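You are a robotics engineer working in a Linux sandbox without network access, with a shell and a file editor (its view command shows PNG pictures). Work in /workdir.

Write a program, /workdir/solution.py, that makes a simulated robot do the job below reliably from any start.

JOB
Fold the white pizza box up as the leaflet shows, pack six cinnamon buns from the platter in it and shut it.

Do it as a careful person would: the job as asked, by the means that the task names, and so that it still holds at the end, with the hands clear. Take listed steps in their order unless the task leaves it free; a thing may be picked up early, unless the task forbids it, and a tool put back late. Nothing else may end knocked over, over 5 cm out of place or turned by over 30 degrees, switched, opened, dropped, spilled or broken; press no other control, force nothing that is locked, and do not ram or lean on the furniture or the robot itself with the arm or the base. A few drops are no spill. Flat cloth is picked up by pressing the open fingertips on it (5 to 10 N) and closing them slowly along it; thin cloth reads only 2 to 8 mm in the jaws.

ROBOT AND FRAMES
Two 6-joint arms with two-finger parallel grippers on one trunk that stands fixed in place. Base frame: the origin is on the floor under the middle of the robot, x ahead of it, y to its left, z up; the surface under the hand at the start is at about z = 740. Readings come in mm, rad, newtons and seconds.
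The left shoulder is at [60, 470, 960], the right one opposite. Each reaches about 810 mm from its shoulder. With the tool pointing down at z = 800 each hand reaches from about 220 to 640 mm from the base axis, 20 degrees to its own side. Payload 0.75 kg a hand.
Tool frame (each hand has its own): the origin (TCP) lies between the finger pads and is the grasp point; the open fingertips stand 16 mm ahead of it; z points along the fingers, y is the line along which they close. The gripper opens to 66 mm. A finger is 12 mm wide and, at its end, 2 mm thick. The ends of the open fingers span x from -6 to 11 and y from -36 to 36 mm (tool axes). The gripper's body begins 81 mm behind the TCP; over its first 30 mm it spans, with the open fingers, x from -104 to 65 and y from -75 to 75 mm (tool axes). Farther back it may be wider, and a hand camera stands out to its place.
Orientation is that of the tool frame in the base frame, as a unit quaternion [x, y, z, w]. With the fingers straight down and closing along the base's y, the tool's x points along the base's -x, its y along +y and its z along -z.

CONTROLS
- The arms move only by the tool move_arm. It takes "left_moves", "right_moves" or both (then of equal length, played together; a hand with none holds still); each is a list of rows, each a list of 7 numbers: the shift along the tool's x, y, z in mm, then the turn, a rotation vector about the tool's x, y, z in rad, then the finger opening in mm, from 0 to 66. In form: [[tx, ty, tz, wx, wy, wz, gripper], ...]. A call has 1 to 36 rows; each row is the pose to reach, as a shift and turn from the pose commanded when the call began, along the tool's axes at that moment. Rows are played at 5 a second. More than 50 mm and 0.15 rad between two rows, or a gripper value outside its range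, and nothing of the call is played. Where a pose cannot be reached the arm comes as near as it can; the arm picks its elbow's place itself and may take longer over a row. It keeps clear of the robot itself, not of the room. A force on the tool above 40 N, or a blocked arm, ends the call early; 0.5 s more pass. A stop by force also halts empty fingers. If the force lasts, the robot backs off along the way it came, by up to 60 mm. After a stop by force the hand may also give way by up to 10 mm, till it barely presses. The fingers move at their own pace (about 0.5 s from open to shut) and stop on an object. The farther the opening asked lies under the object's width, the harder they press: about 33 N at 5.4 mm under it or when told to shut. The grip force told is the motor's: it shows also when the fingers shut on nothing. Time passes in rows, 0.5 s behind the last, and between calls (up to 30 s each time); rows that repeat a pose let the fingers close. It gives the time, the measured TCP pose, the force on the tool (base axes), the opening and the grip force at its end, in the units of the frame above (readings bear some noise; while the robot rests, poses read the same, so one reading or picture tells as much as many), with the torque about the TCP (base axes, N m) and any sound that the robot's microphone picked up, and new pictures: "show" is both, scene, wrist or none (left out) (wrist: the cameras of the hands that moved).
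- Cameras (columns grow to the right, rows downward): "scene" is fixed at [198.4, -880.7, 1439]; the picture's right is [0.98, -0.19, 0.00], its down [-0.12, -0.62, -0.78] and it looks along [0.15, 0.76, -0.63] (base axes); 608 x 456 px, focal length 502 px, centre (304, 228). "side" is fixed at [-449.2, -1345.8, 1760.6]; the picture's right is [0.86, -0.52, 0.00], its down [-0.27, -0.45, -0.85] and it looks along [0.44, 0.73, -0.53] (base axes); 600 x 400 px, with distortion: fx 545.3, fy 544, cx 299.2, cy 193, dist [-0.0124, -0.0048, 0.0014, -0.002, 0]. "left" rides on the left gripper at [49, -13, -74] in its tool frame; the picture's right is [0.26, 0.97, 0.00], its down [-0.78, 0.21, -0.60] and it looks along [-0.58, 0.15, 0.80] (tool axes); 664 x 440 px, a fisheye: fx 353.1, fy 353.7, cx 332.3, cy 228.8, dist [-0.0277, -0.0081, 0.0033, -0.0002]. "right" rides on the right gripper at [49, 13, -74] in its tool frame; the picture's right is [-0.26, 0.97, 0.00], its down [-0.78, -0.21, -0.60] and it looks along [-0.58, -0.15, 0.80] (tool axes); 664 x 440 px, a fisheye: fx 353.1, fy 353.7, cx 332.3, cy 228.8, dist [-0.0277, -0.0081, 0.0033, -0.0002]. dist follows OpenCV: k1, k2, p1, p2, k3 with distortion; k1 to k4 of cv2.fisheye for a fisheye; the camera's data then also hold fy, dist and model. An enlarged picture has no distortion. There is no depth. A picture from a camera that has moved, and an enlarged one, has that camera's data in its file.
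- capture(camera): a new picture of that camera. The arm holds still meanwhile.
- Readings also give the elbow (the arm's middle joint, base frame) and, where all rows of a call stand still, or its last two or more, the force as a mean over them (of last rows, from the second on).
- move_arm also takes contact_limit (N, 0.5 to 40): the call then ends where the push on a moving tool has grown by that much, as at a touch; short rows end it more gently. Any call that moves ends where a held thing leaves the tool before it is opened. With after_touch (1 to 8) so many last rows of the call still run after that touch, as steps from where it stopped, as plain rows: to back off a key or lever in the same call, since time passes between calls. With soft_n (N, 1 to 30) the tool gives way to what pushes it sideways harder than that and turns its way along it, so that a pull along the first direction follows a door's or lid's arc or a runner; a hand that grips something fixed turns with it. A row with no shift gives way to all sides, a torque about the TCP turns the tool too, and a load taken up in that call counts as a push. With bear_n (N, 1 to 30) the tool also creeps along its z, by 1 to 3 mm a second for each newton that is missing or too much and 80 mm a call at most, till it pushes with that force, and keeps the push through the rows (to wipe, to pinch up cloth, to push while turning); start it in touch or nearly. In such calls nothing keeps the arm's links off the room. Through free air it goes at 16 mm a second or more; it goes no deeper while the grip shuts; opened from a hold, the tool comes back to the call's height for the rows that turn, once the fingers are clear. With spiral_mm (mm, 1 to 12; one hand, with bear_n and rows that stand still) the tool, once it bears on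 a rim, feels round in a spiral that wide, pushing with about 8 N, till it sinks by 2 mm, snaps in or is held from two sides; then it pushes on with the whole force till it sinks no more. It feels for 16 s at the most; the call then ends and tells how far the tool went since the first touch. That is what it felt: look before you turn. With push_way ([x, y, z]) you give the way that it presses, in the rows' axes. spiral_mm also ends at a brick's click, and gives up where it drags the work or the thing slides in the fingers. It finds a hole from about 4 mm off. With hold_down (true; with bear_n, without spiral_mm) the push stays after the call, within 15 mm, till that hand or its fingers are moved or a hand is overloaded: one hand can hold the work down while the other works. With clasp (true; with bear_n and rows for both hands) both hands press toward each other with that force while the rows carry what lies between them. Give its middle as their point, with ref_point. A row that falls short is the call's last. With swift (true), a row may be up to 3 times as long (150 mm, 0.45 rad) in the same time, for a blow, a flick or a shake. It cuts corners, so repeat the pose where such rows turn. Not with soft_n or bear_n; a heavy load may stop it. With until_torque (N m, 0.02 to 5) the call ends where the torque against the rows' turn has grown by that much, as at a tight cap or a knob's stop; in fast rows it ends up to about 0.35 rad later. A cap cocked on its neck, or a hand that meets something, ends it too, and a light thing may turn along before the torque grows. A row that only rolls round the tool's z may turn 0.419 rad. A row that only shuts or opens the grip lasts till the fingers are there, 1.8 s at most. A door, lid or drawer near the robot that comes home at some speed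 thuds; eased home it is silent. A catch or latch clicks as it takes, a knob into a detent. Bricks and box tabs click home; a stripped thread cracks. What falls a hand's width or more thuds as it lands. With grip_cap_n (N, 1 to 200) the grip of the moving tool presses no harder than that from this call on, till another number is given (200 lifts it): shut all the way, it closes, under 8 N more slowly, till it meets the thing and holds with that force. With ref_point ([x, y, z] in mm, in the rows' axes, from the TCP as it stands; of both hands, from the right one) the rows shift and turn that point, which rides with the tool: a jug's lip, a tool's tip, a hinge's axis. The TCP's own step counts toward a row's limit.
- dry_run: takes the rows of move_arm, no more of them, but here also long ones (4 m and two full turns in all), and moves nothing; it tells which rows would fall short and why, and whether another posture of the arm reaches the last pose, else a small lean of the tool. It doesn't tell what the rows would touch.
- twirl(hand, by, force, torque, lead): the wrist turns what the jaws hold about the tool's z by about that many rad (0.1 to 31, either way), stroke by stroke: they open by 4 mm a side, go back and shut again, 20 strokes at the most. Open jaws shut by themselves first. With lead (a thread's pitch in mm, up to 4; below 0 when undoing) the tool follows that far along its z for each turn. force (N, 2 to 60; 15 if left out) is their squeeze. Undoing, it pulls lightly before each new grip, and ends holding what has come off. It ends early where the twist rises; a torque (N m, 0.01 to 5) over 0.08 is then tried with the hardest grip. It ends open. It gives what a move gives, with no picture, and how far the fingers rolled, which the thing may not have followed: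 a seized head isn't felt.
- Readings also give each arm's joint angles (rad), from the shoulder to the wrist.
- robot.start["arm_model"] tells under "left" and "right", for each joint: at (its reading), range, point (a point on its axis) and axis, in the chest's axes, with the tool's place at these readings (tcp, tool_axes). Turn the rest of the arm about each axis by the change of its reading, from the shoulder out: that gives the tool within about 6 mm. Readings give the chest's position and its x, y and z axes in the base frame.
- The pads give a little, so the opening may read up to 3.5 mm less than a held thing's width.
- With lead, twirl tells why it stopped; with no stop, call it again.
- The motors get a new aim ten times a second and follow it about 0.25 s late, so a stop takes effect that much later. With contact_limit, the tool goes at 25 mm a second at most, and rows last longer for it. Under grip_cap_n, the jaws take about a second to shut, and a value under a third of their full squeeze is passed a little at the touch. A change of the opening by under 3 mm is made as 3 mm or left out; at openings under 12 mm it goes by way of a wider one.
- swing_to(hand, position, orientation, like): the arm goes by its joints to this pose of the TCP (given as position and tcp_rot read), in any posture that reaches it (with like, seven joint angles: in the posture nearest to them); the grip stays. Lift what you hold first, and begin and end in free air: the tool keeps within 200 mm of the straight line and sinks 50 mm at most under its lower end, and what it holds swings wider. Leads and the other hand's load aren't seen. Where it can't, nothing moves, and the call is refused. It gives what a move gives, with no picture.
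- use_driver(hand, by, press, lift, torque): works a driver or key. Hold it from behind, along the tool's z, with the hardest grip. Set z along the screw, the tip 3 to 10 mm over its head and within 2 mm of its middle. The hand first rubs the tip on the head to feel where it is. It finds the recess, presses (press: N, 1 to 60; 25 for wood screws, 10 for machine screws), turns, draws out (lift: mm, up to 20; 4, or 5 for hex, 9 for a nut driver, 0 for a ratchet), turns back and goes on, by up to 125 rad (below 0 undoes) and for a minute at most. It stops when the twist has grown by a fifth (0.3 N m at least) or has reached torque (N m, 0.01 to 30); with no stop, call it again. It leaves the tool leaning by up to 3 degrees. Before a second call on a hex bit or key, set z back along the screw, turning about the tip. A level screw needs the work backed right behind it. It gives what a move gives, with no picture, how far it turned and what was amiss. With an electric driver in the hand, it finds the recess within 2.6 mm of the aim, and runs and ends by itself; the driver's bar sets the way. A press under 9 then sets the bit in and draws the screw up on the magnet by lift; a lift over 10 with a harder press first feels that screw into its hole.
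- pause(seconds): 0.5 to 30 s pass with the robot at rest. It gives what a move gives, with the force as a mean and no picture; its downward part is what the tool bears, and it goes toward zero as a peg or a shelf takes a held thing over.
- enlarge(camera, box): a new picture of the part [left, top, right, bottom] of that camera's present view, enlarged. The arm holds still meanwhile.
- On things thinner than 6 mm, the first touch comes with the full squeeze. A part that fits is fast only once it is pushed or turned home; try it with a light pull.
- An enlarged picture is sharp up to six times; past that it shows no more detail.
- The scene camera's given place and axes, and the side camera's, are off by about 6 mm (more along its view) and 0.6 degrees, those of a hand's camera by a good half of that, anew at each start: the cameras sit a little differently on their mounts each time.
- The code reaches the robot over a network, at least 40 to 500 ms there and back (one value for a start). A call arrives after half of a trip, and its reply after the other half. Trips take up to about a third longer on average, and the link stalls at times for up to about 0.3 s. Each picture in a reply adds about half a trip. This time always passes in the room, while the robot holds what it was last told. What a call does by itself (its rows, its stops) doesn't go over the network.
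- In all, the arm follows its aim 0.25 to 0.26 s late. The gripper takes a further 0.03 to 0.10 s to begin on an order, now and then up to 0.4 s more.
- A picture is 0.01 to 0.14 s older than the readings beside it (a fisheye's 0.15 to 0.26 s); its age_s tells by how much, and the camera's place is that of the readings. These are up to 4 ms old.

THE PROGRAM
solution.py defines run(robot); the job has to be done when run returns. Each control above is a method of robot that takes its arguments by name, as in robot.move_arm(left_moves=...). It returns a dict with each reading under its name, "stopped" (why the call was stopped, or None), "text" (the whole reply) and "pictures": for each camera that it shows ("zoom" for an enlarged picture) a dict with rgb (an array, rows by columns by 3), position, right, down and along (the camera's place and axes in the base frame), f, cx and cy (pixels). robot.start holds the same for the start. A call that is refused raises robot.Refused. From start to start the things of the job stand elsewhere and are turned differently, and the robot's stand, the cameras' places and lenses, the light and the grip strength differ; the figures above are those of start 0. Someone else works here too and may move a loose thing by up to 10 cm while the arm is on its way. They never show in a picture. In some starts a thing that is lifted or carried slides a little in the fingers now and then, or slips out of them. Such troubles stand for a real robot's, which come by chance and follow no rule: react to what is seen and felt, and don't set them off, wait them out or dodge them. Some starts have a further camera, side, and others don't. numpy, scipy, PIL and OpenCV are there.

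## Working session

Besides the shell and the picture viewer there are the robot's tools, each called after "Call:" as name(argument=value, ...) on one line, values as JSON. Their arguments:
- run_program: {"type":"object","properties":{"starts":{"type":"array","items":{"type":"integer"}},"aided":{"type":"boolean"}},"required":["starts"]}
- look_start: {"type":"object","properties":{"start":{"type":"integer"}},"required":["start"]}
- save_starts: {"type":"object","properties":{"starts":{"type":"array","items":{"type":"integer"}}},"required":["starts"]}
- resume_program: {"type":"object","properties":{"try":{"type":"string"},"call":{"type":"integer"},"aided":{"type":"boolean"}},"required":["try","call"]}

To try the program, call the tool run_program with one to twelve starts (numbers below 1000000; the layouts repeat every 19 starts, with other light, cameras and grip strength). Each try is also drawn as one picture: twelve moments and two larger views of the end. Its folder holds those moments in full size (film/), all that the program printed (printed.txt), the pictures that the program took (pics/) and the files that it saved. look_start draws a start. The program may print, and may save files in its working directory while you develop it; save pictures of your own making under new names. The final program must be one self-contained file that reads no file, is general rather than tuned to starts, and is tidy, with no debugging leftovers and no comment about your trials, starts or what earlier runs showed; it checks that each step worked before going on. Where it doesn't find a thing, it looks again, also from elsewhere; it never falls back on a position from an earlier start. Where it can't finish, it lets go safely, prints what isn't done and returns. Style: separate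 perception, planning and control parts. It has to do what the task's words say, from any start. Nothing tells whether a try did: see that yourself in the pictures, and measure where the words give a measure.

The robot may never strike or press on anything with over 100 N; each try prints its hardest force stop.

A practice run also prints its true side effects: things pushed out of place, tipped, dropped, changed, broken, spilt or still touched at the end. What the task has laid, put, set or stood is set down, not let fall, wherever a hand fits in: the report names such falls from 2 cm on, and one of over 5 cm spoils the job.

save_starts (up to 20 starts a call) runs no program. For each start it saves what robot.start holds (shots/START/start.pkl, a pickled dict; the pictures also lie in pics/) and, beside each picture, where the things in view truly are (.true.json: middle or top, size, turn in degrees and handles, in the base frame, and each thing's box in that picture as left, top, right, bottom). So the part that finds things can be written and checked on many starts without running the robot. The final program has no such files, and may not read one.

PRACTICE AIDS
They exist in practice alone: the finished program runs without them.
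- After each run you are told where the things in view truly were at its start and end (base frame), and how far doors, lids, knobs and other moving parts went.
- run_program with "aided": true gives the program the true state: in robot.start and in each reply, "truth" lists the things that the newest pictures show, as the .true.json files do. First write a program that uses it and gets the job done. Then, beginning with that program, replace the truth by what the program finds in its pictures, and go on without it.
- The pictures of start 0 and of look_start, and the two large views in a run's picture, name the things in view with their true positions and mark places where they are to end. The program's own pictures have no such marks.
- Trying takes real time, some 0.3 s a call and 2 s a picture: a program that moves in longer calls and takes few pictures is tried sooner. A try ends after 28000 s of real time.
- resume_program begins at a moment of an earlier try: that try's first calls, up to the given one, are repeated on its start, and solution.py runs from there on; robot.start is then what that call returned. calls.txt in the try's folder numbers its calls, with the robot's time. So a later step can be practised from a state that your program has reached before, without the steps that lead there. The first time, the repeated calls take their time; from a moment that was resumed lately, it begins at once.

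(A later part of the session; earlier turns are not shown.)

```bash
cd /workdir; grep -h "CKPT sides\|CKPT ears" runs/092_*/log.txt | cut -c1-140; ls -d runs/0[789]* | wc -l; ls runs/0[789]*/look*.pkl | wc -l; cat src/c_planning.py
```

```text
CKPT sides call 234 t425 real 554 [424 -183 741 -5 t0] lbe -8 ls 83 rbe -2 rfe -2 rs 81
CKPT ears call 301 t552 real 211 [341 -200 742 -3 t0] lbe -8 lfe 71 ls 68 rfe 73 rs 71
CKPT sides call 230 t438 real 595 [385 -204 742 -1 t0] lbe -8 lfe -8 ls 81 rbe -8 rs 82
CKPT ears call 274 t520 real 138 [382 -211 742 -1 t0] lfe 72 ls 67 rbe -8 rfe 72 rs 71
CKPT sides call 230 t388 real 538 [337 -207 742 0 t0] lbe -6 lfe -6 ls 81 rs 81
CKPT sides call 259 t407 real 495 [442 -197 742 -3 t0] lbe -4 ls 80 rbe -8 rfe -8 rs 82
CKPT ears call 309 t495 real 150 [355 -204 742 -2 t0] lbe -4 lfe 71 ls 68 rfe 72 rs 71
CKPT sides call 224 t385 real 527 [356 -220 742 -9 t0] lbe -6 lfe -6 ls 82 rbe -8 rs 81
CKPT ears call 291 t505 real 200 [392 -237 742 1 t0] lfe 71 ls 82 rbe -8 rfe 74 rs 71
CKPT sides call 282 t507 real 676 [306 -233 742 -2 t0] lbe -7 lfe -7 ls 82
CKPT ears call 336 t612 real 156 [388 -225 742 -7 t0] lfe 70 ls 82 rbe -8 rfe 74 rs 70
CKPT sides call 284 t509 real 626 [340 -242 742 1 t0] lbe -9 lfe -9 ls 83 rs 81
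CKPT ears call 338 t611 real 151 [404 -218 742 1 t0] lfe 70 ls 83 rbe -6 rfe 72 rs 70
CKPT sides call 274 t468 real 591 [436 -229 742 -2 t0] lbe -6 ls 79 rbe -8 rfe -8 rs 81
CKPT ears call 353 t604 real 208 [316 -204 742 2 t0] lbe -6 lfe 72 ls 67 rfe 72 rs 71
CKPT sides call 267 t553 real 695 [440 -215 742 -2 t0] lbe -10 ls 83 rbe -8 rfe -8 rs 82
CKPT ears call 322 t669 real 162 [379 -218 742 -1 t0] lbe -10 lfe 71 ls 70 rfe 73 rs 70
CKPT sides call 255 t437 real 595 [413 -211 742 1 t0] lbe -10 ls 83 rbe -7 rfe -7 rs 82
CKPT ears call 318 t551 real 186 [315 -288 742 5 t0] lbe -10 lfe 71 ls 69 rfe 74 rs 70
CKPT sides call 264 t502 real 611 [459 -205 742 -1 t0] lbe -5 ls 80 rbe -5 rfe -5 rs 81
CKPT ears call 331 t627 real 190 [417 -207 742 0 t0] lbe -5 lfe 72 ls 66 rfe 73 rs 71
CKPT sides call 271 t498 real 679 [329 -302 742 0 t0] lbe -6 lfe -6 ls 82 rbe -6 rs 80
CKPT ears call 324 t602 real 158 [403 -217 742 -1 t0] lfe 71 ls 82 rbe -6 rfe 74 rs 70
72
4053


# ======================================================================================
# Planning
# ======================================================================================

ACROSS = rot_z(90) @ DOWN               # fingers down, closing along x
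CLEAR = 110.0                           # fingertips this far above the card pass over the walls
PARKED = {"left": pose([340, 200, 1030], rot_x(-38) @ rot_z(-90) @ DOWN),       # its camera overlooks the box
          "right": pose([310, -540, 1040], DOWN)}


def view_pose(arm, target, rotation, height, ahead=16):
    """Tool pose whose camera is `height` over the table and has the target `ahead` degrees off the fingers' line."""
    ray = rotation @ [-sin(ahead), 0, cos(ahead)]
    camera = np.array([*target[:2], TABLE]) + ray * height / ray[2]
    tool = pose(camera - rotation @ arm.mount[:3, 3], rotation)
    tool[0, 3] = np.clip(tool[0, 3], 285, 450)
    for _ in range(40):
        if not arm.kinematics.reaches(tool):
            tool[:2, 3] += 10 * unit(arm.kinematics.shoulder[:2] - tool[:2, 3])
    return tool


def calibration_views(arm, box):
    """Poses that show the blank from many directions, so that each joint's offset tells."""
    views = {"right": ((0, 0, 0, 360, 14), (-25, -15, -15, 290, 12), (0, 0, -15, 260, 14), (45, 25, 0, 300, 14),
                       (90, 0, -22, 300, 20), (90, 0, 0, 330, 20), (90, 0, 0, 230, 25)),
             "left": ((-90, 0, 0, 380, 30), (-120, -10, -10, 330, 25), (-90, 0, -20, 330, 20),
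                      (-50, 0, -15, 330, 22), (-30, -25, -10, 280, 20), (0, -35, 0, 330, 12))}[arm.side]
    target = carry(box.frame, [0, 60 if arm.side == "left" else 0, 0])
    return [view_pose(arm, target, rot_z(yaw) @ rot_x(side) @ rot_y(lean) @ DOWN, height, ahead)
            for yaw, side, lean, height, ahead in views]


def tips_at(first, second, roll=0.0):
    """Tool pose and opening that put the two fingertips on two points, the tool's y pointing toward +v."""
    first, second = np.array(first, float), np.array(second, float)
    across = unit(second - first) * np.sign(second[1] - first[1])
    along = unit([0, 0, -1] + across * across[2])
    rotation = np.stack([np.cross(across, along), across, along], 1) @ rot_y(roll)
    return tool_pose(np.eye(4), (first + second) / 2, rotation), np.linalg.norm(second - first)


def raised(tool, height):
    return pose([0, 0, height]) @ tool


class Crease:
    """A crease that is worked with one fingertip on the card beside it and the other on the flap's edge.

    Card springs back, so a flap is raised in several goes and at last folded over to `overfold`
    and, if `pressed`, pressed down there.
    """

    def __init__(self, name, middle, inward, length, goal, overfold=None, pressed=False, flip=False, panels=(),
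                 insets=(7, 14), tilt=54):
        self.name, self.length, self.goal, self.overfold, self.pressed = name, length, goal, overfold, pressed
        self.frame, self.panels = pose([*middle, CARD], rot_z(inward)), [name, *panels]
        self.insets, self.tilt = insets, tilt
        self.rotation, self.inner_finger = rot_z(-90 if flip else 90) @ DOWN, 0.5 if flip else -0.5

    def angle(self, box):
        return box.angles[self.name] + (box.angles["wall top"] if self.name == "inner wall" else 0)

    def overhang(self, box):
        """How far beyond the crease the flap reaches."""
        return -carry(np.linalg.inv(box.frame @ self.frame), box.corners(self.panels))[:, 0].min()

    def hand(self, inset, tilt, gap, height=0.0, lean=0.0):
        rotation = rot_y(tilt) @ self.rotation @ rot_y(np.interp(tilt, (6, 26), (0, lean)))
        return tool_pose(self.frame, [inset, 0, height], rotation, self.inner_finger * gap)

    def side_lean(self, arm, frame, inset):
        """The least lean along the crease that keeps the wrist bent while the hand rocks."""
        def pitch(lean):
            least = min(arm.kinematics.inverse(frame @ self.hand(inset, tilt, 40, 0, lean))[4] for tilt in range(0, 55, 3))
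            return min(least, Kinematics.LEAST_PITCH)

        return max((0, 6, -6, 12, -12, 18, -18), key=pitch)

    def tilt_of(self, tool):
        inward = self.frame[:3, :3].T @ tool[:3, 1] * self.inner_finger
        return np.degrees(np.arctan2(-inward[2], inward[0]))

    def key_poses(self):
        return [self.hand(7, -2.5, OPEN), self.hand(7, self.tilt, 55), self.hand(self.length - 5, 40, 30)]


SIDES = [Crease("left side", (HALF_WIDTH, 0), 180, WALL, 82, 148, pressed=True, flip=True),
         Crease("right side", (-HALF_WIDTH, 0), 0, WALL, 82, 148, pressed=True)]
ROLL = Crease("inner wall", (-16, 147), -90, 50.5, 84, 160, insets=(2, 2))
FRONT_WALL = Crease("front wall", (-16, HALF_DEPTH), -90, 61, 13, panels=["wall top", "inner wall"], tilt=45)
WINGS = [Crease("left lid wing", (LID_HALF_WIDTH, -236), 180, 45.2, 86, 172, flip=True),
         Crease("right lid wing", (-LID_HALF_WIDTH, -236), 0, 45.2, 86, 172)]
FLAP = Crease("lid flap", (-16, LID_HINGE - LID_DEPTH), 90, 45, 33, flip=True)      # its spring holds the lid shut


class Ear:
    """A front ear is swept inward by one fingertip, which circles the other one as that presses on the base."""

    PIVOT = (15, -43)
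    SWEEP = [(-23, 10), (-10, 17), (0, 20), (14, 19), (25, 8), (30, -8), (33, -22), (32, -34)]
    RETURN = [(32, -34), (33, -28), (33, -21), (32, -14), (31, -7), (30, 0), (28, 7), (26, 14)]

    def __init__(self, hand):
        self.name, self.sign = f"{hand} front ear", 1 if hand == "left" else -1
        self.middle, self.side = np.array([70 * self.sign, 75, 0]), SIDES[hand == "right"]

    def hand(self, tip):
        """Tool pose and opening with the sweeping fingertip so far inside the side and beyond the ear's crease."""
        def point(inside, beyond, height):
            return self.sign * (HALF_WIDTH - inside), 83.7 + beyond, CARD + height

        return tips_at(point(*self.PIVOT, 0), point(*tip, 0.06 * np.linalg.norm(np.subtract(tip, self.PIVOT))))

    def path(self):
        sweep = [tip for a, b in zip(self.SWEEP, self.SWEEP[1:]) for tip in np.linspace(a, b, 4)[1:]]
        return [self.hand(tip) for tip in sweep + self.RETURN]

    def key_poses(self):
        return [self.hand(tip)[0] for tip in self.SWEEP[::2] + self.SWEEP[-1:]]


class BackEar:
    """A back ear is swept in by the closed fingertips, while the other hand presses on the base."""

    HOLD = tool_pose(np.eye(4), [-5, 30, CARD + 1], rot_x(-22) @ DOWN @ rot_y(-15))
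    RADIUS, HEIGHT = 40.0, 34.0

    def __init__(self, hand):
        self.name, self.sign = f"{hand} back ear", 1 if hand == "left" else -1

    def hand(self, angle):
        point = [self.sign * (HALF_WIDTH - self.RADIUS * sin(angle)), -83.7 - self.RADIUS * cos(angle), self.HEIGHT]
        return tool_pose(np.eye(4), point, rot_x(15) @ DOWN)

    def path(self, end):
        angles = (*range(-30, 131, 10), *np.linspace(137, end, 4), *[end] * 4, *range(142, 50, -12))
        return [self.hand(angle) for angle in angles]

    def key_poses(self):
        return [self.hand(angle) for angle in (-35, 90, 155)]


FRONT_EARS, BACK_EARS = [Ear("right"), Ear("left")], [BackEar("right"), BackEar("left")]


class RollOver:
    """The left hand's way of standing the front wall up and rolling the inner wall down over the ears."""

    ACROSS_AT, LEANS, MIDDLE = -5.0, (38.0, 55.0), 83.5
    HOLD = tool_pose(np.eye(4), [-15, -25, CARD], rot_x(30) @ DOWN, -5)
    ROLLED, RIDGE = {**LOCKED, "wall top": 58.0, "inner wall": 121.0, "left side": 88.0, "right side": 88.0}, 81.5

    @staticmethod
    def sprung(box):
        """The box after the wall has sprung back. The wall top keeps a bend if the inner wall has ever been down."""
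        return box.bent({"front wall": 54.0, "wall top": 31.0 if box.angles["wall top"] > 25 else 6.0, "inner wall": 82.0,
                         "left side": 82.0, "right side": 82.0, "left front ear": 86.0, "right front ear": 86.0})

    @classmethod
    def hand(cls, outer, inner):
        """Tool pose and opening for the fingertips' (v, height) outside and inside the wall."""
        lean = np.degrees(np.arctan2(inner[1] - outer[1], outer[0] - inner[0]))
        return tips_at([cls.ACROSS_AT, *inner], [cls.ACROSS_AT, *outer], np.interp(lean, (5, 35), (-25, 0)))

    @classmethod
    def behind_wall(cls, angle, radius):
        outer = np.array([HALF_DEPTH + 1 + radius * cos(angle) + CARD / 2, CARD / 2 + radius * sin(angle)])
        lean = np.interp(angle, (15, 50), cls.LEANS)
        return cls.hand(outer, outer + OPEN * np.array([-cos(lean), sin(lean)]))

    @classmethod
    def approach(cls, wall):
        return cls.behind_wall(max(7, wall - 15), 62)[0]

    @classmethod
    def raising(cls, wall):
        """Up behind the wall, and with the inner finger onto the inner wall, just beside the ridge."""
        start = max(8, wall - 14)
        return ([cls.behind_wall(start, 54)]
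                + [cls.behind_wall(angle, 47 - angle / 18) for angle in range(10, 91, 16) if angle > start]
                + [cls.hand((89, height), inner) for height, *inner in ((42, 58, 90), (41, 66, 80), (40, 72, 70), (40, 74, 65))])

    @classmethod
    def clamp(cls):
        return cls.hand((88.3, 39), (74, 63))

    @classmethod
    def rolling(cls):
        """The inner fingertip slides away from the ridge as it presses, and so draws the wall top over."""
        tips = ((31, 64, 52), (27, 60, 46), (23, 57, 40), (21, 57, 34), (20, 60, 29), (19, 65, 24), (19, 71, 21), (19, 77, 20))
        return [cls.hand((86.5, height), inner) for height, *inner in tips]

    @staticmethod
    def squaring(sign):
        """The right hand's pose astride a side, and the opening that stands the side upright. It leans off the robot."""
        lean, opening = (3, 0) if sign > 0 else (16, 9)
        return tool_pose(np.eye(4), [sign * (HALF_WIDTH - 1 - opening / 3), -45, 24],
                         rot_y(-sign * lean) @ rot_x(15) @ ACROSS), opening

    @staticmethod
    def astride(v, height, lean=0.0):
        """The left hand's fingertips on both sides of the doubled wall."""
        return tool_pose(np.eye(4), [-27, v, height], rot_x(lean) @ DOWN @ rot_y(-25))

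    @staticmethod
    def on_ridge(v, left_at=-27):
        """The right hand's closed fingertips on the wall top, with their edges across it, and clear of the left hand."""
        return tool_pose(np.eye(4), [np.clip(left_at + 107, 80, 90), v, 58], rot_y(18) @ ACROSS)

    @classmethod
    def key_poses(cls, left, right):
        return ([(left, tool) for tool in (cls.approach(0), cls.rolling()[-1][0], cls.astride(cls.MIDDLE, 5))]
                + [(right, tool) for tool in (cls.HOLD, cls.squaring(1)[0], cls.squaring(-1)[0], cls.on_ridge(cls.RIDGE))])


class Lid:
    """The right hand's ways of raising the back wall and shutting the lid, while the left one holds the front wall.

    Points are (v, height) in the box frame. A hand with a positive lean lies toward the front.
    """

    SHUT = {"back wall": 88.0, "lid": 93.0, "lid flap": 86.0, "left lid wing": 89.0, "right lid wing": 89.0}
    SPRUNG = {"back wall": 45.0, "lid": 40.0, "lid flap": 55.0}

    @staticmethod
    def slope(box):
        """How steeply the lid's far edge is seen from the foot of the back wall."""
        return box.angles["back wall"] + 0.75 * box.angles["lid"]

    @staticmethod
    def point(wall, lid, along, inside=0.0):
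        """The point so far along the lid from its crease, and so far to its inner side."""
        slope = wall + lid
        return np.array([-HALF_DEPTH + (LID_HINGE + HALF_DEPTH) * cos(wall) - along * cos(slope) + inside * sin(slope),
                         CARD / 2 - (LID_HINGE + HALF_DEPTH) * sin(wall) + along * sin(slope) + inside * cos(slope)])

    @staticmethod
    def hand(point, lean, finger=0.0):
        return tool_pose(np.eye(4), [0, *point], rot_x(-lean) @ DOWN, finger)

    @classmethod
    def by_flap(cls, slope, rest):
        """The flap, which rests at an angle of its own, between the fingers, with the lid at this slope."""
        wall, lid, flap = min(slope, 90), max(slope - 90, 0), np.interp(slope, (0, 100), (rest + 10, 35))
        return cls.hand(cls.point(wall, lid, LID_DEPTH + 22 * cos(flap), 22 * sin(flap)), slope + flap - 90)

    @classmethod
    def from_behind(cls, slope):
        """Tool pose and opening with the front finger on the lid; at last the other one stands behind the back wall."""
        wall, lid = min(slope, 90), max(slope - 90, 0)
        tip = cls.point(wall, lid, np.interp(lid, (0, 45, 52, 58), (138, 50, 50, 55)), -CARD / 2)
        lean = np.interp(lid, (0, 58, 80), (-50, -40, -22))
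        backstop = (tip[0] + HALF_DEPTH + CARD / 2) / cos(lean)
        gap = np.interp(lid, (52, 58), (OPEN, min(OPEN, backstop)))
        return cls.hand(tip, lean, gap / 2), gap

    @classmethod
    def on_flap(cls, lid, flap):
        """The point of the flap's outer face on which the left hand pushes."""
        return cls.point(90, lid, LID_DEPTH + 26 * cos(flap) + CARD / 2 * sin(flap), 26 * sin(flap) - CARD / 2 * cos(flap))

    @classmethod
    def key_poses(cls, left, right):
        return ([(left, tool) for tool in (ON_RIDGE, cls.hand((120, 175), 42), cls.hand((73, 48), 22))]
                + [(right, tool) for tool in (cls.by_flap(0, 40), cls.by_flap(100, 40), cls.from_behind(148)[0])])


class Packing:
    """Where the buns go, and how the left hand holds them: leaning, for reach, with its camera on the lower side."""

    SLOTS = np.array([(58, -38), (-58, -38), (0, -38), (58, 22), (-58, 22), (0, 22)], float)
    LIMITS = np.array([(-64, -52), (64, 42)], float)        # of a bun's middle, so that the lid's flaps pass it
    HELD = np.array([TIP_X, 0, 9])
    FINGERS = np.array([(x + widening * up, s * (BUN_RADIUS + 3.7 + 0.46 * up), TIP_Z - up) for up in range(0, 65, 4)
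                        for x, widening in ((8.8, 0.19), (3.8, 0), (-1.3, -0.35)) for s in (-1, 1)])
    BODY = np.array([(x, y, -68) for x in (35, 63) for y in (-27, 1)] + [(65, y, -81) for y in (-40, 0, 40)]
                    + [(x, y, -81) for x in (-20, 20) for y in (-75, 75)] + [(-104, y, -81) for y in (-30, 30)])

    @classmethod
    def hand(cls, point, yaw, lean, tilt=0.0):
        """Tool pose that holds a bun with the middle of its underside at a point."""
        rotation = rot_z(yaw) @ rot_y(tilt) @ rot_x(-lean) @ rot_z(-90) @ DOWN
        return pose(np.add(point, [0, 0, BUN_HEIGHT / 2]) - rotation @ cls.HELD, rotation)

    @classmethod
    def ease(cls, arm, tool):
        return min(arm.kinematics.ease(tool), carry(tool, cls.BODY)[:, 0].min() - Room.STAND_TOP)

    @staticmethod
    def off_buns(points, buns, floor):
        """The least distance of the points from the buns."""
        beside = np.linalg.norm(points[:, None, :2] - buns, axis=-1) - BUN_RADIUS
        return np.maximum(beside, points[:, 2:] - floor - BUN_HEIGHT).min(initial=np.inf)

    @classmethod
    def grasp(cls, arm, point, others, leans=(24, 30, 36, 42)):
        """The yaw and lean at which to take a bun on the table or the platter, or to set it down there."""
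        toward = arm.kinematics.shoulder - point

        def score(option):
            tool = cls.hand(point, *option)
            ease = min(cls.ease(arm, tool @ pose([0, 0, -back])) for back in (0, 110))
            return min(ease, 8) + min(cls.off_buns(carry(tool, cls.FINGERS), others, point[2]), 12) - option[1] / 6

        yaws = np.degrees(np.arctan2(-toward[0], toward[1])) + np.array([0, -15, 15, -30, 30, -45, 45, -60, -75])
        return max(itertools.product(yaws, leans), key=score)

    @staticmethod
    def first_bun(arm, buns):
        """The nearest bun goes first: the hand leans over its place to take the others."""
        return buns[np.linalg.norm(buns - arm.kinematics.shoulder, axis=1).argmin()]

    @classmethod
    def next_place(cls, arm, frame, packed, held_at):
        """Tool pose that sets a bun, held at this lean, in the next free place between the packed ones (u, v)."""
        def room(place):
            return np.linalg.norm(packed - place, axis=1).min(initial=np.inf) - 2 * BUN_RADIUS

        slot = max(cls.SLOTS, key=lambda place: min(room(place), -15))
        places = np.clip(slot + Grid((-20, 21), (-20, 21), 4).xy.reshape(-1, 2), *cls.LIMITS)
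        places = sorted(places, key=lambda place: np.linalg.norm(place - slot) - 3 * min(room(place), 6))[:5]

        def score(option):
            place, yaw, lean, tilt = option
            tool = cls.hand([*place, CARD], yaw, lean, tilt)
            u, v, height = (points := carry(tool, np.vstack([cls.FINGERS, cls.BODY]))).T
            off_walls = np.maximum(np.min([100 - abs(u), 78 - v, v + 81], 0), height - 57).min()
            return (min(off_walls, 4) + min(cls.off_buns(points, packed, CARD), 2) + 2 * min(room(place), 5)
                    + 2 * min(cls.ease(arm, frame @ tool), 3) - 0.4 * np.linalg.norm(place - slot)
                    - 0.2 * np.hypot(lean - held_at, tilt))

        options = itertools.product(places, range(-30, 46, 15), range(16, 41, 4), (-8, -4, 0, 4, 8))
        place, yaw, lean, tilt = max(options, key=score)
        return frame @ cls.hand([*place, CARD + BUN_RADIUS * sin(np.hypot(lean - held_at, tilt))], yaw, lean, tilt)

    @classmethod
    def key_poses(cls):
        return [cls.hand([*cls.SLOTS[0], CARD], 25, 32), cls.hand([*cls.SLOTS[1], CARD], -10, 30, 6)]

    @staticmethod
    def free_spot(platter, buns):
        """The spot on the platter that lies farthest from its buns."""
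        half = PLATTER / 2 - BUN_RADIUS - 15
        spots = carry(platter, Grid(*[(-h, h + 1) for h in half], 5).points(PLATTER_TOP - TABLE).reshape(-1, 3))
        return max(spots, key=lambda spot: np.linalg.norm(buns - spot[:2], axis=1).min(initial=np.inf))


def handle(side):
    """Tool pose, in the box frame, that holds a standing side between the fingers."""
    return tool_pose(np.eye(4), [HALF_WIDTH if side == "left side" else -HALF_WIDTH, 0, 24], ACROSS)


ON_RIDGE = tool_pose(np.eye(4), [0, 66, 57], rot_x(-56) @ DOWN)     # the closed fingers lie across the front wall
DRAG = tool_pose(np.eye(4), [0, -40, CARD], ACROSS)


class Room:
    """Tells how much space the box and the hands have at any place on the table."""

    STAND_FOOT, STAND_TOP = 125.0, 182.0        # the robot's stand ends at these x
    HAND = np.array([(x, y, -81) for x in (-104, -20, 65) for y in (-75, 0, 75)]
                    + [(x, y, -200) for x in (-40, 40) for y in (-40, 40)] + [(4, -45, 0), (4, 45, 0)])

    def __init__(self, standing, platter):
        self.standing, self.to_standing = standing, self.distances(standing)
        self.set_platter(platter)

    def set_platter(self, platter):
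        self.platter, self.to_anything = platter, self.distances(self.standing | platter_holds(platter, WORK_AREA.xy))

    @staticmethod
    def distances(mask):
        outside, inside = (cv2.distanceTransform(np.uint8(m), cv2.DIST_L2, 5) for m in (~mask, mask))
        return np.minimum(outside - inside, 100) * WORK_AREA.step

    def margins(self, places, box, hands):
        """The least clearance of the card and of the (arm, pose in the box frame) pairs at each (x, y, yaw)."""
        places = np.atleast_2d(places)

        def placed(points):
            flat = (points[:, 0] + 1j * points[:, 1]) * np.exp(1j * np.radians(places[:, 2:]))
            return np.stack([flat.real + places[:, :1], flat.imag + places[:, 1:2]], -1)

        def clearance(points, distances, edge):
            xy = placed(points)
            cells = np.clip(np.round(WORK_AREA.cells(xy)).astype(int), 0, np.subtract(distances.shape[::-1], 1))
            return np.minimum(distances[cells[..., 1], cells[..., 0]], xy[..., 0] - edge).min(1, initial=np.inf)

        outline = cv2.convexHull(np.float32(box.moved(0, 0, 0).corners()[:, :2]))[:, 0]
        outline = np.concatenate([np.linspace(a, b, int(np.linalg.norm(b - a) / 40) + 1, endpoint=False)
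                                  for a, b in zip(outline, np.roll(outline, -1, 0))])
        margins = [clearance(outline, self.to_anything, self.STAND_FOOT)]
        for arm, tool in hands:
            points, wrist = carry(tool, self.HAND), carry(tool, [[0, 0, -Kinematics.HAND]])
            reach = np.linalg.norm(placed(wrist)[:, 0] - arm.kinematics.shoulder[:2], axis=1)
            commanded = carry(tool @ arm.misreading(box.frame @ tool), self.HAND[:9])
            margins += [clearance(points[points[:, 2] < 45], self.to_anything, self.STAND_FOOT),
                        clearance(points, self.to_standing, 0), placed(commanded)[..., 0].min(1) - self.STAND_TOP,
                        Kinematics.REACH - np.hypot(reach, TABLE + wrist[0, 2] - arm.kinematics.shoulder[2])]
        return np.min(margins, 0)

    def margin(self, box, hands):
        return self.margins([box.x, box.y, box.yaw], box, hands)[0]

    def best_place(self, box, hands, mover, may_turn, later=()):
        """The roomiest place for the hands' work, and if possible for later work, that the mover can slide the box to."""
        here = np.array([box.x, box.y, box.yaw])
        yaws = np.r_[box.yaw, np.arange(-16, 17, 4)] if may_turn else [box.yaw]
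        places = np.array(list(itertools.product(np.arange(300, 521, 6), np.arange(-300, -20, 6), yaws)), float)
        tightest = np.min([self.margins(here + share * (places - here), box, [mover])
                           for share in (0.15, 0.35, 0.6, 0.8, 1)], 0)
        places = np.vstack([here, places[tightest > min(2, self.margin(box, [mover]) - 2)]])
        margins = self.margins(places, box, hands)
        scores = (np.minimum(margins, 12) + np.minimum(margins, 28) + 0.6 * np.clip(self.margins(places, box, later), -10, 20)
                  - 0.02 * np.linalg.norm((places - here)[:, :2], axis=1) - 0.04 * abs(places[:, 1] + 200)
                  - 0.7 * abs(places[:, 2]))
        return box.moved(*places[scores.argmax()]), scores.max()
```

```bash
cd /workdir; cat src/d_control.py
```

```text
# ======================================================================================
# Control
# ======================================================================================

class Stopped(Exception):
    """A move ended before its last row."""


class Arm:
    """Moves one hand to true poses, allowing for joint offsets, sag and friction."""

    SAG = np.array([0, 2.75, 3.1, 12, 9, 0]) / 1000             # rad per N m of the arm's own weight
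    FRICTION = np.array([4.2, 0.5, 0, 3, 2, 6]) / 1000          # rad
    LOAD_FRICTION = np.array([0, 1.75, 2.5, 0, 0, 0]) / 1000    # rad per N m
    STIFFNESS = np.array([130, 215, 210, 80, 130, 30.0])        # N m per rad
    FREE_TRIM = 0.02                                            # rad
    LOAD_TRIM = np.array([50, 40, 28, 25, 25, 20]) / 1000       # rad; about 15 N at the fingertips

    other, carrying, pressing, clicks = None, False, False, 0

    def __init__(self, robot, side):
        self.robot, self.side, self.kinematics = robot, side, Kinematics(side)
        self.reading, self.opening, self.way = robot.start, OPEN, np.zeros(6)
        self.given_mount = np.linalg.inv(self.read_pose) @ given_place(robot.start["pictures"][side])
        self.set_calibration(np.zeros(6), self.given_mount)
        self.rest_here()

    def set_calibration(self, offsets, mount):
        self.offsets, self.mount = offsets, mount

    @property
    def read_pose(self):
        return pose(self.reading[f"{self.side}_position"],
                    Rotation.from_quat(self.reading[f"{self.side}_tcp_rot"]).as_matrix())

    @property
    def joints(self):
        return self.kinematics.inverse(self.read_pose)

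    @property
    def pose(self):
        return self.kinematics.forward(self.joints + self.offsets)

    @property
    def goal(self):
        return self.kinematics.forward(self.aim + self.offsets)

    @property
    def gap(self):
        return self.reading[f"{self.side}_finger_gap"]

    def rest_here(self):
        """Take the present pose as the goal, and reckon the command that holds the free arm there."""
        self.aim, self.trim, self.unsure = self.joints, np.zeros(6), True
        self.command = self.command_for(self.pose, np.zeros(3))

    def joints_for(self, target):
        """The readings at a true pose. Where that is just out of reach, the hand leans about its fingertips."""
        tips = carry(target, [TIP_X, 0, TIP_Z])
        axis = unit(np.cross(target[:3, 2], tips - self.kinematics.shoulder))
        for lean in np.linspace(0, 0.1, 21):
            joints = self.kinematics.inverse(from_twist(np.r_[tips, lean * axis]) @ pose(-tips) @ target) - self.offsets
            if joints[2] > Kinematics.STRETCHED:
                break
        return joints

    def misreading(self, target):
        """The step from a true pose to the one that is commanded for it."""
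        joints = self.kinematics.inverse(target)
        commanded = joints - self.offsets - self.SAG * self.kinematics.gravity(joints)
        return np.linalg.inv(self.kinematics.forward(joints)) @ self.kinematics.forward(commanded)

    def command_for(self, target, push):
        """The pose to command so that the hand comes to a true pose and pushes there."""
        joints = self.joints_for(target)
        moved, self.pressing = abs(joints - self.aim) > 0.0006, bool(np.any(push))
        self.way, self.aim = np.where(moved, np.sign(joints - self.aim), self.way), np.where(moved, joints, self.aim)
        tool, axes, points = self.kinematics.chain(joints)
        torque = np.cross(axes, (carry(tool, [0, 0, TIP_Z]) - points) / 1000) @ push
        weight = self.kinematics.gravity(joints)
        friction = (self.FRICTION + self.LOAD_FRICTION * abs(weight - torque)) * self.way
        return self.kinematics.forward(joints - self.SAG * weight + friction + torque / self.STIFFNESS + self.trim)

    def note(self, reading):
        """Take in a reply, and tell why its call ended early. After a stop the robot holds both hands where they are."""
        self.reading, self.clicks = reading, self.clicks + len(re.findall(r"heard:.*click", reading["text"]))
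        why = reading["stopped"] or next((key for key in reading if "out of reach" in key), None)
        if why:
            self.aim = self.joints
            self.hold_still()
        if reading["stopped"]:
            self.other.reading = reading
            self.other.hold_still()
        return why

    def hold_still(self):
        self.way, self.unsure = np.zeros(6), True
        self.command = self.kinematics.forward(self.joints - self.SAG * self.kinematics.gravity(self.joints))

    def call(self, rows, **options):
        return self.note(self.robot.move_arm(**{f"{self.side}_moves": np.array(rows, float).tolist()}, **options))

    def press_again(self, command):
        for _ in range(3):
            rows = [[*twist_between(self.command, step), self.opening] for step in self.rows_between(self.command, command)]
            self.command = command
            if "left the tool" not in (self.call(rows) or ""):
                return

    def send(self, rows, **options):
        """Play rows and tell how many are done. Card that slides from between the fingers is no reason to stop."""
        others_command = self.other.command
        why = self.call(rows, **options)
        if not why:
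            return len(rows)
        if self.reading["stopped"] and self.other.pressing and f"({self.other.side} hand): the force" not in why:
            self.other.press_again(others_command)
        if self.carrying or "left the tool" not in why:
            raise Stopped(why)
        row = re.search(r"row (\d+)", why)
        return max(1, int(row[1]) - 1 if row else len(rows) - 1)

    def rows_between(self, start, end):
        """Commands that lead from one to another in steps that a row allows and the joints can follow."""
        swing = abs(self.kinematics.inverse(end) - self.kinematics.inverse(start)).max()
        turn = np.linalg.norm(twist_between(start, end)[3:])
        return poses_between(start, end, 48, np.clip(turn * 0.3 / max(swing, 1e-6), 0.02, 0.145))

    def play(self, poses, grips=None, push=(0, 0, 0), **options):
        """Go through true poses, one to a row, pushing with the given force."""
        grips = np.clip(np.broadcast_to(self.opening if grips is None else grips, len(poses)), 0, OPEN)
        steps = [(self.command_for(target, force), grip)
                 for target, grip, force in zip(poses, grips, np.broadcast_to(push, (len(poses), 3)))]
        while steps:
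            starts = [self.command] + [command for command, _ in steps]
            steps = [(step, grip) for start, (command, grip) in zip(starts, steps)
                     for step in self.rows_between(start, command)]
            rows = [[*twist_between(self.command, step), grip] for step, grip in steps[:36]]
            self.command, self.opening = steps[len(rows) - 1]
            steps = steps[self.send(rows, **options):]
        self.aim = self.joints_for(poses[-1])

    def move(self, target, grip=None, step=30, turn=0.1, **options):
        self.play(poses_between(self.goal, target, step, turn) + [target], grip, **options)

    def travel(self, target, grip=None, step=44, **options):
        """A long move through free air: the TCP goes straight, while the joints pick the way to turn.

        What the hand misses by at the end is partly friction, and partly an error in the reckoned command.
        """
        start, joints, self.trim = self.goal, self.joints_for(target), np.zeros(6)
        path = [self.kinematics.forward(self.aim + share * (joints - self.aim) + self.offsets)
                for share in np.linspace(0, 1, 21)]
        turn = sum(np.linalg.norm(twist_between(a, b)[3:]) for a, b in zip(path, path[1:]))
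        count = int(max(np.linalg.norm(target[:3, 3] - start[:3, 3]) / step, turn / 0.13)) + 1
        poses = [pose(start[:3, 3] + share * (target[:3, 3] - start[:3, 3]),
                      self.kinematics.forward(self.aim + share * (joints - self.aim) + self.offsets)[:3, :3])
                 for share in np.arange(1, count + 1) / count]
        self.play(poses + [target], grip, **options)
        error = twist_between(self.goal, self.pose) * (0.9 if self.unsure else 0.3)
        self.command, self.unsure = self.command @ from_twist(error), False
        if np.linalg.norm(error[:3]) > 5:
            self.move(target)

    def grip(self, opening, **options):
        self.opening = opening
        self.send([[0, 0, 0, 0, 0, 0, opening]], **options)

    def wait(self, seconds):
        self.send([[0, 0, 0, 0, 0, 0, self.opening]] * int(5 * seconds))

    def tips_in(self, frame, finger=0.0):
        """Where the point between the fingertips is in a frame; with `finger` at -1 or 1, one fingertip."""
        return carry(np.linalg.inv(frame) @ self.pose, [TIP_X, finger * self.gap / 2, TIP_Z])

    def error(self):
        twist = twist_between(self.goal, self.pose)
        return max(np.linalg.norm(twist[:3]), 140 * np.linalg.norm(twist[3:]))

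    def settle(self, tolerance=0.8, limit=0.006, tries=3):
        """Trim the command until the hand is where it should be."""
        for _ in range(tries):
            if self.error() < tolerance:
                return
            error = self.aim - self.joints
            error[abs(error) < 0.0008] = 0
            self.trim = np.clip(self.trim + error * np.where(np.sign(error) == self.way, 0.9, 0.5), -limit, limit)
            self.way = np.where(error != 0, np.sign(error), self.way)
            self.play([self.goal] * 2)

    def follow(self, poses, grips, tolerance=3):
        """Go through poses against a load that yields, pushing harder where the hand lags."""
        for target, grip in zip(poses, grips):
            self.play([target], grip)
            self.settle(tolerance, self.LOAD_TRIM, 2)

    def capture(self):
        """A picture of the hand's camera, and the joint readings that go with it."""
        data = self.robot.capture(camera=self.side)["pictures"][self.side]
        return data, self.kinematics.inverse(given_place(data) @ np.linalg.inv(self.given_mount))

    def picture(self, data=None, joints=None):
        if data is None:
            data, joints = self.capture()
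        tool = self.kinematics.forward(joints + self.offsets)
        return Picture(data, tool @ self.mount, finger_hulls(tool, self.gap))


PRESS = (0, 0, -20)


def touch_down(arm, tool, opening, tolerance=0.8, **options):
    """Come down from above to a pose on the card and press there."""
    arm.move(raised(tool, 4), opening, step=28, **options)
    arm.settle(tolerance)
    arm.play([raised(tool, 1.5), tool, tool, tool], push=[(0, 0, 0)] * 2 + [PRESS] * 2)
    if arm.pose[2, 3] > tool[2, 3] + 3.5:
        raise Stopped("the fingers came down on something else")


def lift_clear(arm, height=CLEAR):
    """Raise the hand straight up until its fingertips are clear of the box."""
    for _ in range(3):
        with contextlib.suppress(Stopped):
            arm.move(raised(arm.goal, max(0, TABLE + height + TIP_Z - arm.goal[2, 3])), step=36)
        if arm.error() > 14:
            arm.rest_here()
        if arm.pose[2, 3] > TABLE + min(height, 200):
            return
    raise Stopped(f"the {arm.side} hand can't rise")


def drag(arm, frame, shift):
    """Slide the box over the table under the pressing fingertips."""
    start, lag = frame @ DRAG, 7
    arm.travel(raised(start, CLEAR), OPEN)
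    arm.move(start)
    arm.play([start] * 2, push=(0, 0, -12))
    arm.move(pose([*(shift + lag * unit(shift)), 0]) @ start, step=10, push=(0, 0, -12))


def slide_by_side(arm, side, frame, goal):
    """Take a standing side between the fingers and slide the box to another place."""
    arm.travel(raised(frame @ handle(side), CLEAR - 24), 56)
    arm.move(frame @ handle(side))
    arm.grip(0, grip_cap_n=18)
    try:
        arm.move(goal @ handle(side), step=14, turn=0.05)
    finally:
        arm.grip(56)


def square_side(arm, side, frame):
    """Stand a side upright between the fingers; its crease's friction then keeps most of that."""
    arm.travel(raised(frame @ handle(side), CLEAR - 24), 56)
    arm.move(frame @ handle(side))
    arm.grip(0, grip_cap_n=12)
    arm.grip(44)


class Pinch:
    """One go at a crease: the hand rocks about the fingertip that presses beside it, and the other lifts the flap."""

    def __init__(self, arm, frame, crease, box):
        self.arm, self.frame, self.crease = arm, frame, crease
        self.angle, self.overhang = crease.angle(box), crease.overhang(box)
        self.flat, self.folds_over = self.angle < 14, self.angle > 50 and crease.overfold is not None
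        if self.folds_over:
            self.inset = min(crease.length - 5, 61 - self.overhang)
        else:
            self.inset = min(crease.insets[not self.flat], 62 - self.overhang)
        self.tilt = -np.degrees(2.7 / (self.inset + crease.length)) if self.flat else -2.0
        self.gap, self.lean = min(OPEN, self.inset + self.overhang + 6), crease.side_lean(arm, frame, self.inset)

    def hand(self, tilt, gap):
        return self.frame @ self.crease.hand(self.inset, tilt, gap, 0, self.lean)

    def rock(self, *stages, squeeze=None, push=PRESS, **options):
        """Each stage is (tilt, gap, most degrees to a row). The fingers answer sooner than the arm, so they wait a row."""
        rows = [(self.tilt, self.gap)]
        for tilt, gap, pace in stages:
            count = int(np.ceil(max(1, abs(tilt - rows[-1][0]) / pace, abs(gap - rows[-1][1]) / 5)))
            rows += list(np.linspace(rows[-1], (tilt, gap), count + 1)[1:])
        self.tilt, self.gap = rows[-1]
        grips = [gap for _, gap in rows] if squeeze is None else squeeze
        self.arm.play([self.hand(*row) for row in rows[1:] + rows[-1:]], grips, push, **options)

    def raise_flap(self):
        span = self.inset + self.overhang
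        squeeze = span - 24 if self.flat else 0
        self.rock((self.tilt, span + 0.5, 1), grip_cap_n=12 if self.flat else 8)
        if self.flat:
            self.arm.grip(squeeze)
            gap = self.arm.gap
            if gap > squeeze + 6:
                self.rock((1, gap, 0.7), (6, gap, 1.2), (16, gap, 2), squeeze=squeeze)
        else:
            self.rock((self.tilt, span - 2.5, 1), (self.tilt, span - 2.5, 1), squeeze=squeeze)
            self.rock((16, self.arm.gap, 3), squeeze=squeeze)
        for tilt in (28, 41, min(self.crease.tilt, 54 - abs(self.lean) / 4 if self.angle < 28 else 48)):
            if self.arm.gap < (max(self.gap - 8, squeeze + 4) if squeeze else 5):
                return
            self.rock((tilt, self.arm.gap, 3), squeeze=squeeze)

    def fold_over(self):
        slope, tilt = 180 - self.crease.overfold, 42
        gap = (self.inset * sin(slope) + CARD / 2) / sin(slope + tilt)
        self.rock((20, min(self.gap, self.inset + 12), 6), (tilt, gap, 6), grip_cap_n=25)
        if self.crease.pressed and self.inset > 38:
            lift = np.array([2, 5, 8, 8, 8, 4, 0])
            poses = [self.frame @ self.crease.hand(self.inset - k * cos(tilt), tilt, gap - k, k * 0.3, self.lean) for k in lift]
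            self.arm.play(poses, gap - lift, np.outer(1 + lift / 11, PRESS))

    def let_go(self):
        self.tilt, self.gap = self.crease.tilt_of(np.linalg.inv(self.frame) @ self.arm.pose), self.arm.gap
        self.rock((max(self.tilt - 8, -1.5), min(OPEN, self.gap + 6), 6), (-1.5, OPEN, 7), push=(0, 0, -15))

    def run(self):
        touch_down(self.arm, self.hand(self.tilt, self.gap), self.gap)
        with contextlib.suppress(Stopped):
            self.fold_over() if self.folds_over else self.raise_flap()
        self.let_go()


def sweep_ear(arm, frame, ear):
    start, opening = ear.hand(ear.SWEEP[0])
    arm.travel(raised(frame @ start, CLEAR), opening, grip_cap_n=25)
    touch_down(arm, frame @ start, opening, 1.5)
    poses, openings = zip(*ear.path())
    arm.play([frame @ tool for tool in poses], openings, PRESS)


def hold_down(arm, tool, opening=0):
    """Press the fingertips on the card, and stay so."""
    arm.travel(raised(tool, CLEAR), opening, grip_cap_n=20)
    arm.move(tool)
    arm.play([tool] * 2, push=PRESS)


def hold_front_wall(arm, frame):
    """Lay the closed fingers across the front wall and press it down, and stay so."""
    arm.travel(raised(frame @ ON_RIDGE, 45), 0, grip_cap_n=20)
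    arm.move(frame @ ON_RIDGE, step=15)
    arm.play([frame @ ON_RIDGE] * 2, push=PRESS)


def sweep_back_ear(arm, frame, ear, end):
    start = frame @ ear.hand(-35)
    arm.travel(raised(start, CLEAR - ear.HEIGHT), 0, grip_cap_n=20)
    arm.move(start)
    arm.play([frame @ tool for tool in ear.path(end)])


class WallLock:
    """Both hands stand the front wall up, roll the inner wall down over the ears and press its tabs into their slots."""

    def __init__(self, left, right, frame):
        self.left, self.right, self.frame = left, right, frame
        self.middle, self.most_force = RollOver.MIDDLE, 30

    def follow(self, path):
        self.left.follow([self.frame @ tool for tool, _ in path], [opening for _, opening in path])

    def stand_up(self, wall):
        """The left hand raises the wall and then bears on its inner part, which holds the box as well."""
        start = self.frame @ RollOver.approach(wall)
        self.left.travel(raised(start, CLEAR), OPEN, grip_cap_n=25)
        self.left.move(start)
        self.left.settle(1.5)
        self.follow(RollOver.raising(wall))
        tool, opening = RollOver.clamp()
        self.left.play([self.frame @ tool] * 6, opening, [(0, -2, -8)] * 3 + [(0, -4, -20)] * 3)

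    def square_sides(self):
        """The inner wall passes the ears' corners only if the sides stand upright."""
        lift_clear(self.right)
        for sign in (1, -1):
            tool, opening = RollOver.squaring(sign)
            self.right.travel(raised(self.frame @ tool, CLEAR - 24), 56)
            self.right.move(self.frame @ tool)
            self.right.settle(1.5)
            self.right.grip(opening, grip_cap_n=12)
            self.right.grip(44)
            lift_clear(self.right)
        hold_down(self.right, self.frame @ RollOver.HOLD, 10)

    def roll(self):
        """True if the inner wall has come to lie against the ears. Each go that is stopped eases the next."""
        self.left.play([self.left.pose] * 2, self.left.gap, (0, -2, -6))
        for _ in range(3):
            self.left.trim = np.zeros(6)
            with contextlib.suppress(Stopped):
                self.follow(RollOver.rolling())
                self.left.grip(0)
                if self.left.gap < 15:
                    return True
        return False

    def astride(self, height, lean=0.0):
        return self.frame @ RollOver.astride(self.middle, height, lean)

    def steady(self):
        """The left hand holds the doubled wall lightly and presses its fingertips on the base."""
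        self.left.trim = np.zeros(6)
        self.left.grip(13)
        self.left.move(self.astride(10), step=8)
        self.left.settle(1.5, self.left.LOAD_TRIM)
        self.left.play([self.astride(5)] * 3, 13, (0, 0, -16))
        self.left.grip(0, grip_cap_n=5)
        self.middle = self.left.tips_in(self.frame)[1]

    def press(self, ridge, force):
        self.right.play([raised(ridge, -force / 8)] * 3, 0, (0, 0, -force))

    def press_hard(self, ridge):
        """Press until the force reads just short of the robot's limit."""
        force = 16
        while force < self.most_force and (missing := 36 - self.right.reading["right_force"][2]) > 2:
            force = min(force + min(missing / 2, 4), self.most_force)
            try:
                self.press(ridge, force)
            except Stopped:
                self.most_force, force = force - 2, force - 8

    def is_on(self, ridge):
        """Fingertips that miss the ridge sink too low."""
        return abs(self.right.pose[2, 3] - ridge[2, 3] - 1) < 6

    def click_home(self, ridge):
        """The left hand squeezes the tabs over the slots and lets them go while the right one presses."""
        left, clicks = self.left, self.left.clicks + self.right.clicks
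        left.trim = np.zeros(6)
        left.play([self.astride(5)] * 3 + [self.astride(14, 2)] * 3, 15)
        for squeeze in (9, 12, 16, 16):
            with contextlib.suppress(Stopped):
                self.press(ridge, 16)
                left.grip(0, grip_cap_n=squeeze)
                self.press_hard(ridge)
                left.grip(15)
                left.wait(1)
            if left.clicks + self.right.clicks > clicks:
                return True
            if not self.is_on(ridge):
                break
        self.steady()
        return False

    def seat(self, ridge):
        """Press the tabs into their slots. True at a click. The right hand comes and goes clear of the left one."""
        right, aside = self.right, pose([0, -90, 50]) @ ridge
        right.travel(aside, 0, grip_cap_n=20)
        try:
            right.travel(raised(ridge, 20))
            right.move(raised(ridge, 6))
            right.settle(1)
            self.press(ridge, 14)
            return self.is_on(ridge) and self.click_home(ridge)
        finally:
            right.move(raised(ridge, 20))
            right.move(aside)

    def let_go(self):
        """The left hand ends wide open, so that a wall that springs back doesn't cling to it."""
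        self.left.trim = np.zeros(6)
        self.left.grip(OPEN)


def raise_lid(arm, frame, box):
    """Carry the lid up by its flap until the back wall stands, and back to where it will rest."""
    flap, first = box.angles["lid flap"], Lid.slope(box)
    start = frame @ Lid.by_flap(first, flap)
    before = start @ pose([0, 0, -45])
    arm.travel(raised(before, 60), 30)
    arm.move(before)
    arm.settle(1.5)
    arm.move(start)
    arm.grip(0, grip_cap_n=10)
    try:
        if arm.gap > 1.3:
            arm.play([frame @ Lid.by_flap(slope, flap) for slope in (*np.arange(first + 5, 98, 5), *range(100, 44, -7))])
    finally:
        arm.grip(36)
        arm.move(arm.goal @ pose([0, 0, -50]))


class Shutting:
    """The right hand swings the lid over and stays behind the box. The left one takes the corner of lid and flap
    between its fingers, leads the flap down inside the front wall and presses the lid home."""

    OVER, LINE, LEAN = 58.0, 72.5, 42.0     # the lid's angle before the tuck; the v at which the front finger goes down
    WIDE, SNUG = 44.0, 31.0

    def __init__(self, left, right, left_frame, right_frame):
        self.left, self.right, self.left_frame, self.right_frame = left, right, left_frame, right_frame

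    def lead(self, points, gaps, leans=LEAN, push=(0, 0, 0), finger=1):
        """Lead the left hand's front fingertip, or with `finger` at -1 its rear one, through points."""
        self.left.play([self.left_frame @ Lid.hand(points[k], lean, finger * gap / 2)
                        for k, gap, lean in np.broadcast(range(len(points)), gaps, leans)], gaps, push)

    def backstop(self):
        return self.right.tips_in(self.right_frame, -1)[1]

    def swing_over(self, slope):
        """At the end the right hand feels its way forward until its rear finger has the back wall upright."""
        poses, openings = zip(*map(Lid.from_behind, [*np.arange(slope - 8, 90 + self.OVER, 5)] + [90 + self.OVER] * 2))
        before = self.right_frame @ poses[0] @ pose([0, 0, -90])
        self.right.travel(raised(before, 60), OPEN, grip_cap_n=20)
        self.right.move(before)
        self.right.move(self.right_frame @ poses[0])
        self.right.play([self.right_frame @ tool for tool in poses], openings)
        self.right.settle(1.5, Arm.FREE_TRIM, 2)
        self.right.play([self.right.goal] * 4, push=(0, 4, 0))
        self.right.play([pose([0, self.right.pose[1, 3] - self.right.goal[1, 3], 0]) @ self.right.goal] * 2)

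    def bend_flap(self):
        self.left.move(raised(self.left_frame @ ON_RIDGE, 8))
        self.lead([(90, 70), (118, 85), (120, 125), (118, 175)], 0, (55, 50, 46, self.LEAN))
        self.lead([(112, 178), (100, 178), (86, 174), Lid.on_flap(self.OVER, 10), Lid.on_flap(self.OVER, 10)], self.WIDE)
        self.left.settle(1.5)
        self.lead([Lid.on_flap(self.OVER, flap) for flap in range(22, 71, 8)], self.WIDE,
                  push=np.outer(np.linspace(0, 1, 7), (0, -2, -2)))

    def tuck(self, slope):
        """True if the flap has gone down inside the front wall. The line moves back as the backstop gives."""
        hold_front_wall(self.left, self.left_frame)
        self.swing_over(slope)
        backstop = self.backstop()
        self.bend_flap()
        self.lead([(self.LINE, height) for height in (118, 111, 105, 100)], self.WIDE, push=(0, -5, -1))
        for inward in (0, 3, 6):
            for heights in ((96, 92, 87, 82), (76, 70, 66, 66)):
                line = self.LINE - inward + np.clip(self.backstop() - backstop, -8, 2)
                self.lead([(line, height) for height in heights], self.SNUG, push=(0, -5, -1))
            if self.left.tips_in(self.left_frame, 1)[2] < 71:
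                self.let_flap_go()
                return True
        self.lead([(line, 90), (85, 100), (110, 110), (135, 110)], self.WIDE)
        return False

    def let_flap_go(self):
        """The rear finger stays on the lid, while the front one passes over the wall."""
        self.lead([(49, height) for height in (86, 85, 84, 83, 82)], (33, 38, 44, 51, 58), (39, 34, 28, 24, 20), finger=-1)

    def press_home(self):
        self.lead([(50, height) for height in (82, 82, 76, 70, 65, 62)], 58, 20, (0, 0, -2), -1)
        self.right.move(raised(self.right.goal, 40), OPEN)
        lift_clear(self.right, 170)
        for force in (2, 5, 8, 12):
            self.lead([(50, 59), (50, 57.5), (50, 57.5)], 58, 20, (0, 0, -force), -1)
            if self.left.tips_in(self.left_frame, -1)[2] < 58.5:
                break
        self.left.move(raised(self.left.goal, 12), step=4)


BUN_GRIP = 3.0


def holds_bun(arm):
    return 1.4 * BUN_RADIUS < arm.gap < 2.2 * BUN_RADIUS


def move_bun(arm, source, target):
    """Carry a bun between two tool poses, over the walls. If the way is barred, it goes back."""
    def over(tool):
        return raised(tool, TABLE + 104 - tool[2, 3])

    def set_down(tool):
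        arm.travel(over(tool), step=36)
        arm.move(raised(tool, 30), step=25)
        if arm.error() > 16 and arm.pose[2, 3] > arm.goal[2, 3] - 6:
            raise Stopped("something is in the bun's way")
        arm.settle(1.2, Arm.FREE_TRIM)
        arm.move(raised(tool, 1), step=10)

    arm.move(source @ pose([0, 0, -40]), OPEN)
    arm.settle(1.2, Arm.FREE_TRIM, 5)
    arm.move(source, step=15)
    if arm.pose[2, 3] > source[2, 3] + 6:
        raise Stopped("the fingers are not down beside the bun")
    arm.settle(2, Arm.FREE_TRIM, 1)
    arm.grip(0, grip_cap_n=BUN_GRIP)
    arm.carrying = True
    try:
        arm.move(over(source), step=20)
        if holds_bun(arm):
            set_down(target)
    except Stopped:
        if holds_bun(arm):
            arm.move(over(arm.goal), step=20)
            set_down(source)
    finally:
        arm.carrying = False
        arm.grip(min(OPEN, max(arm.gap + 6, 2 * BUN_RADIUS + 4)))
```

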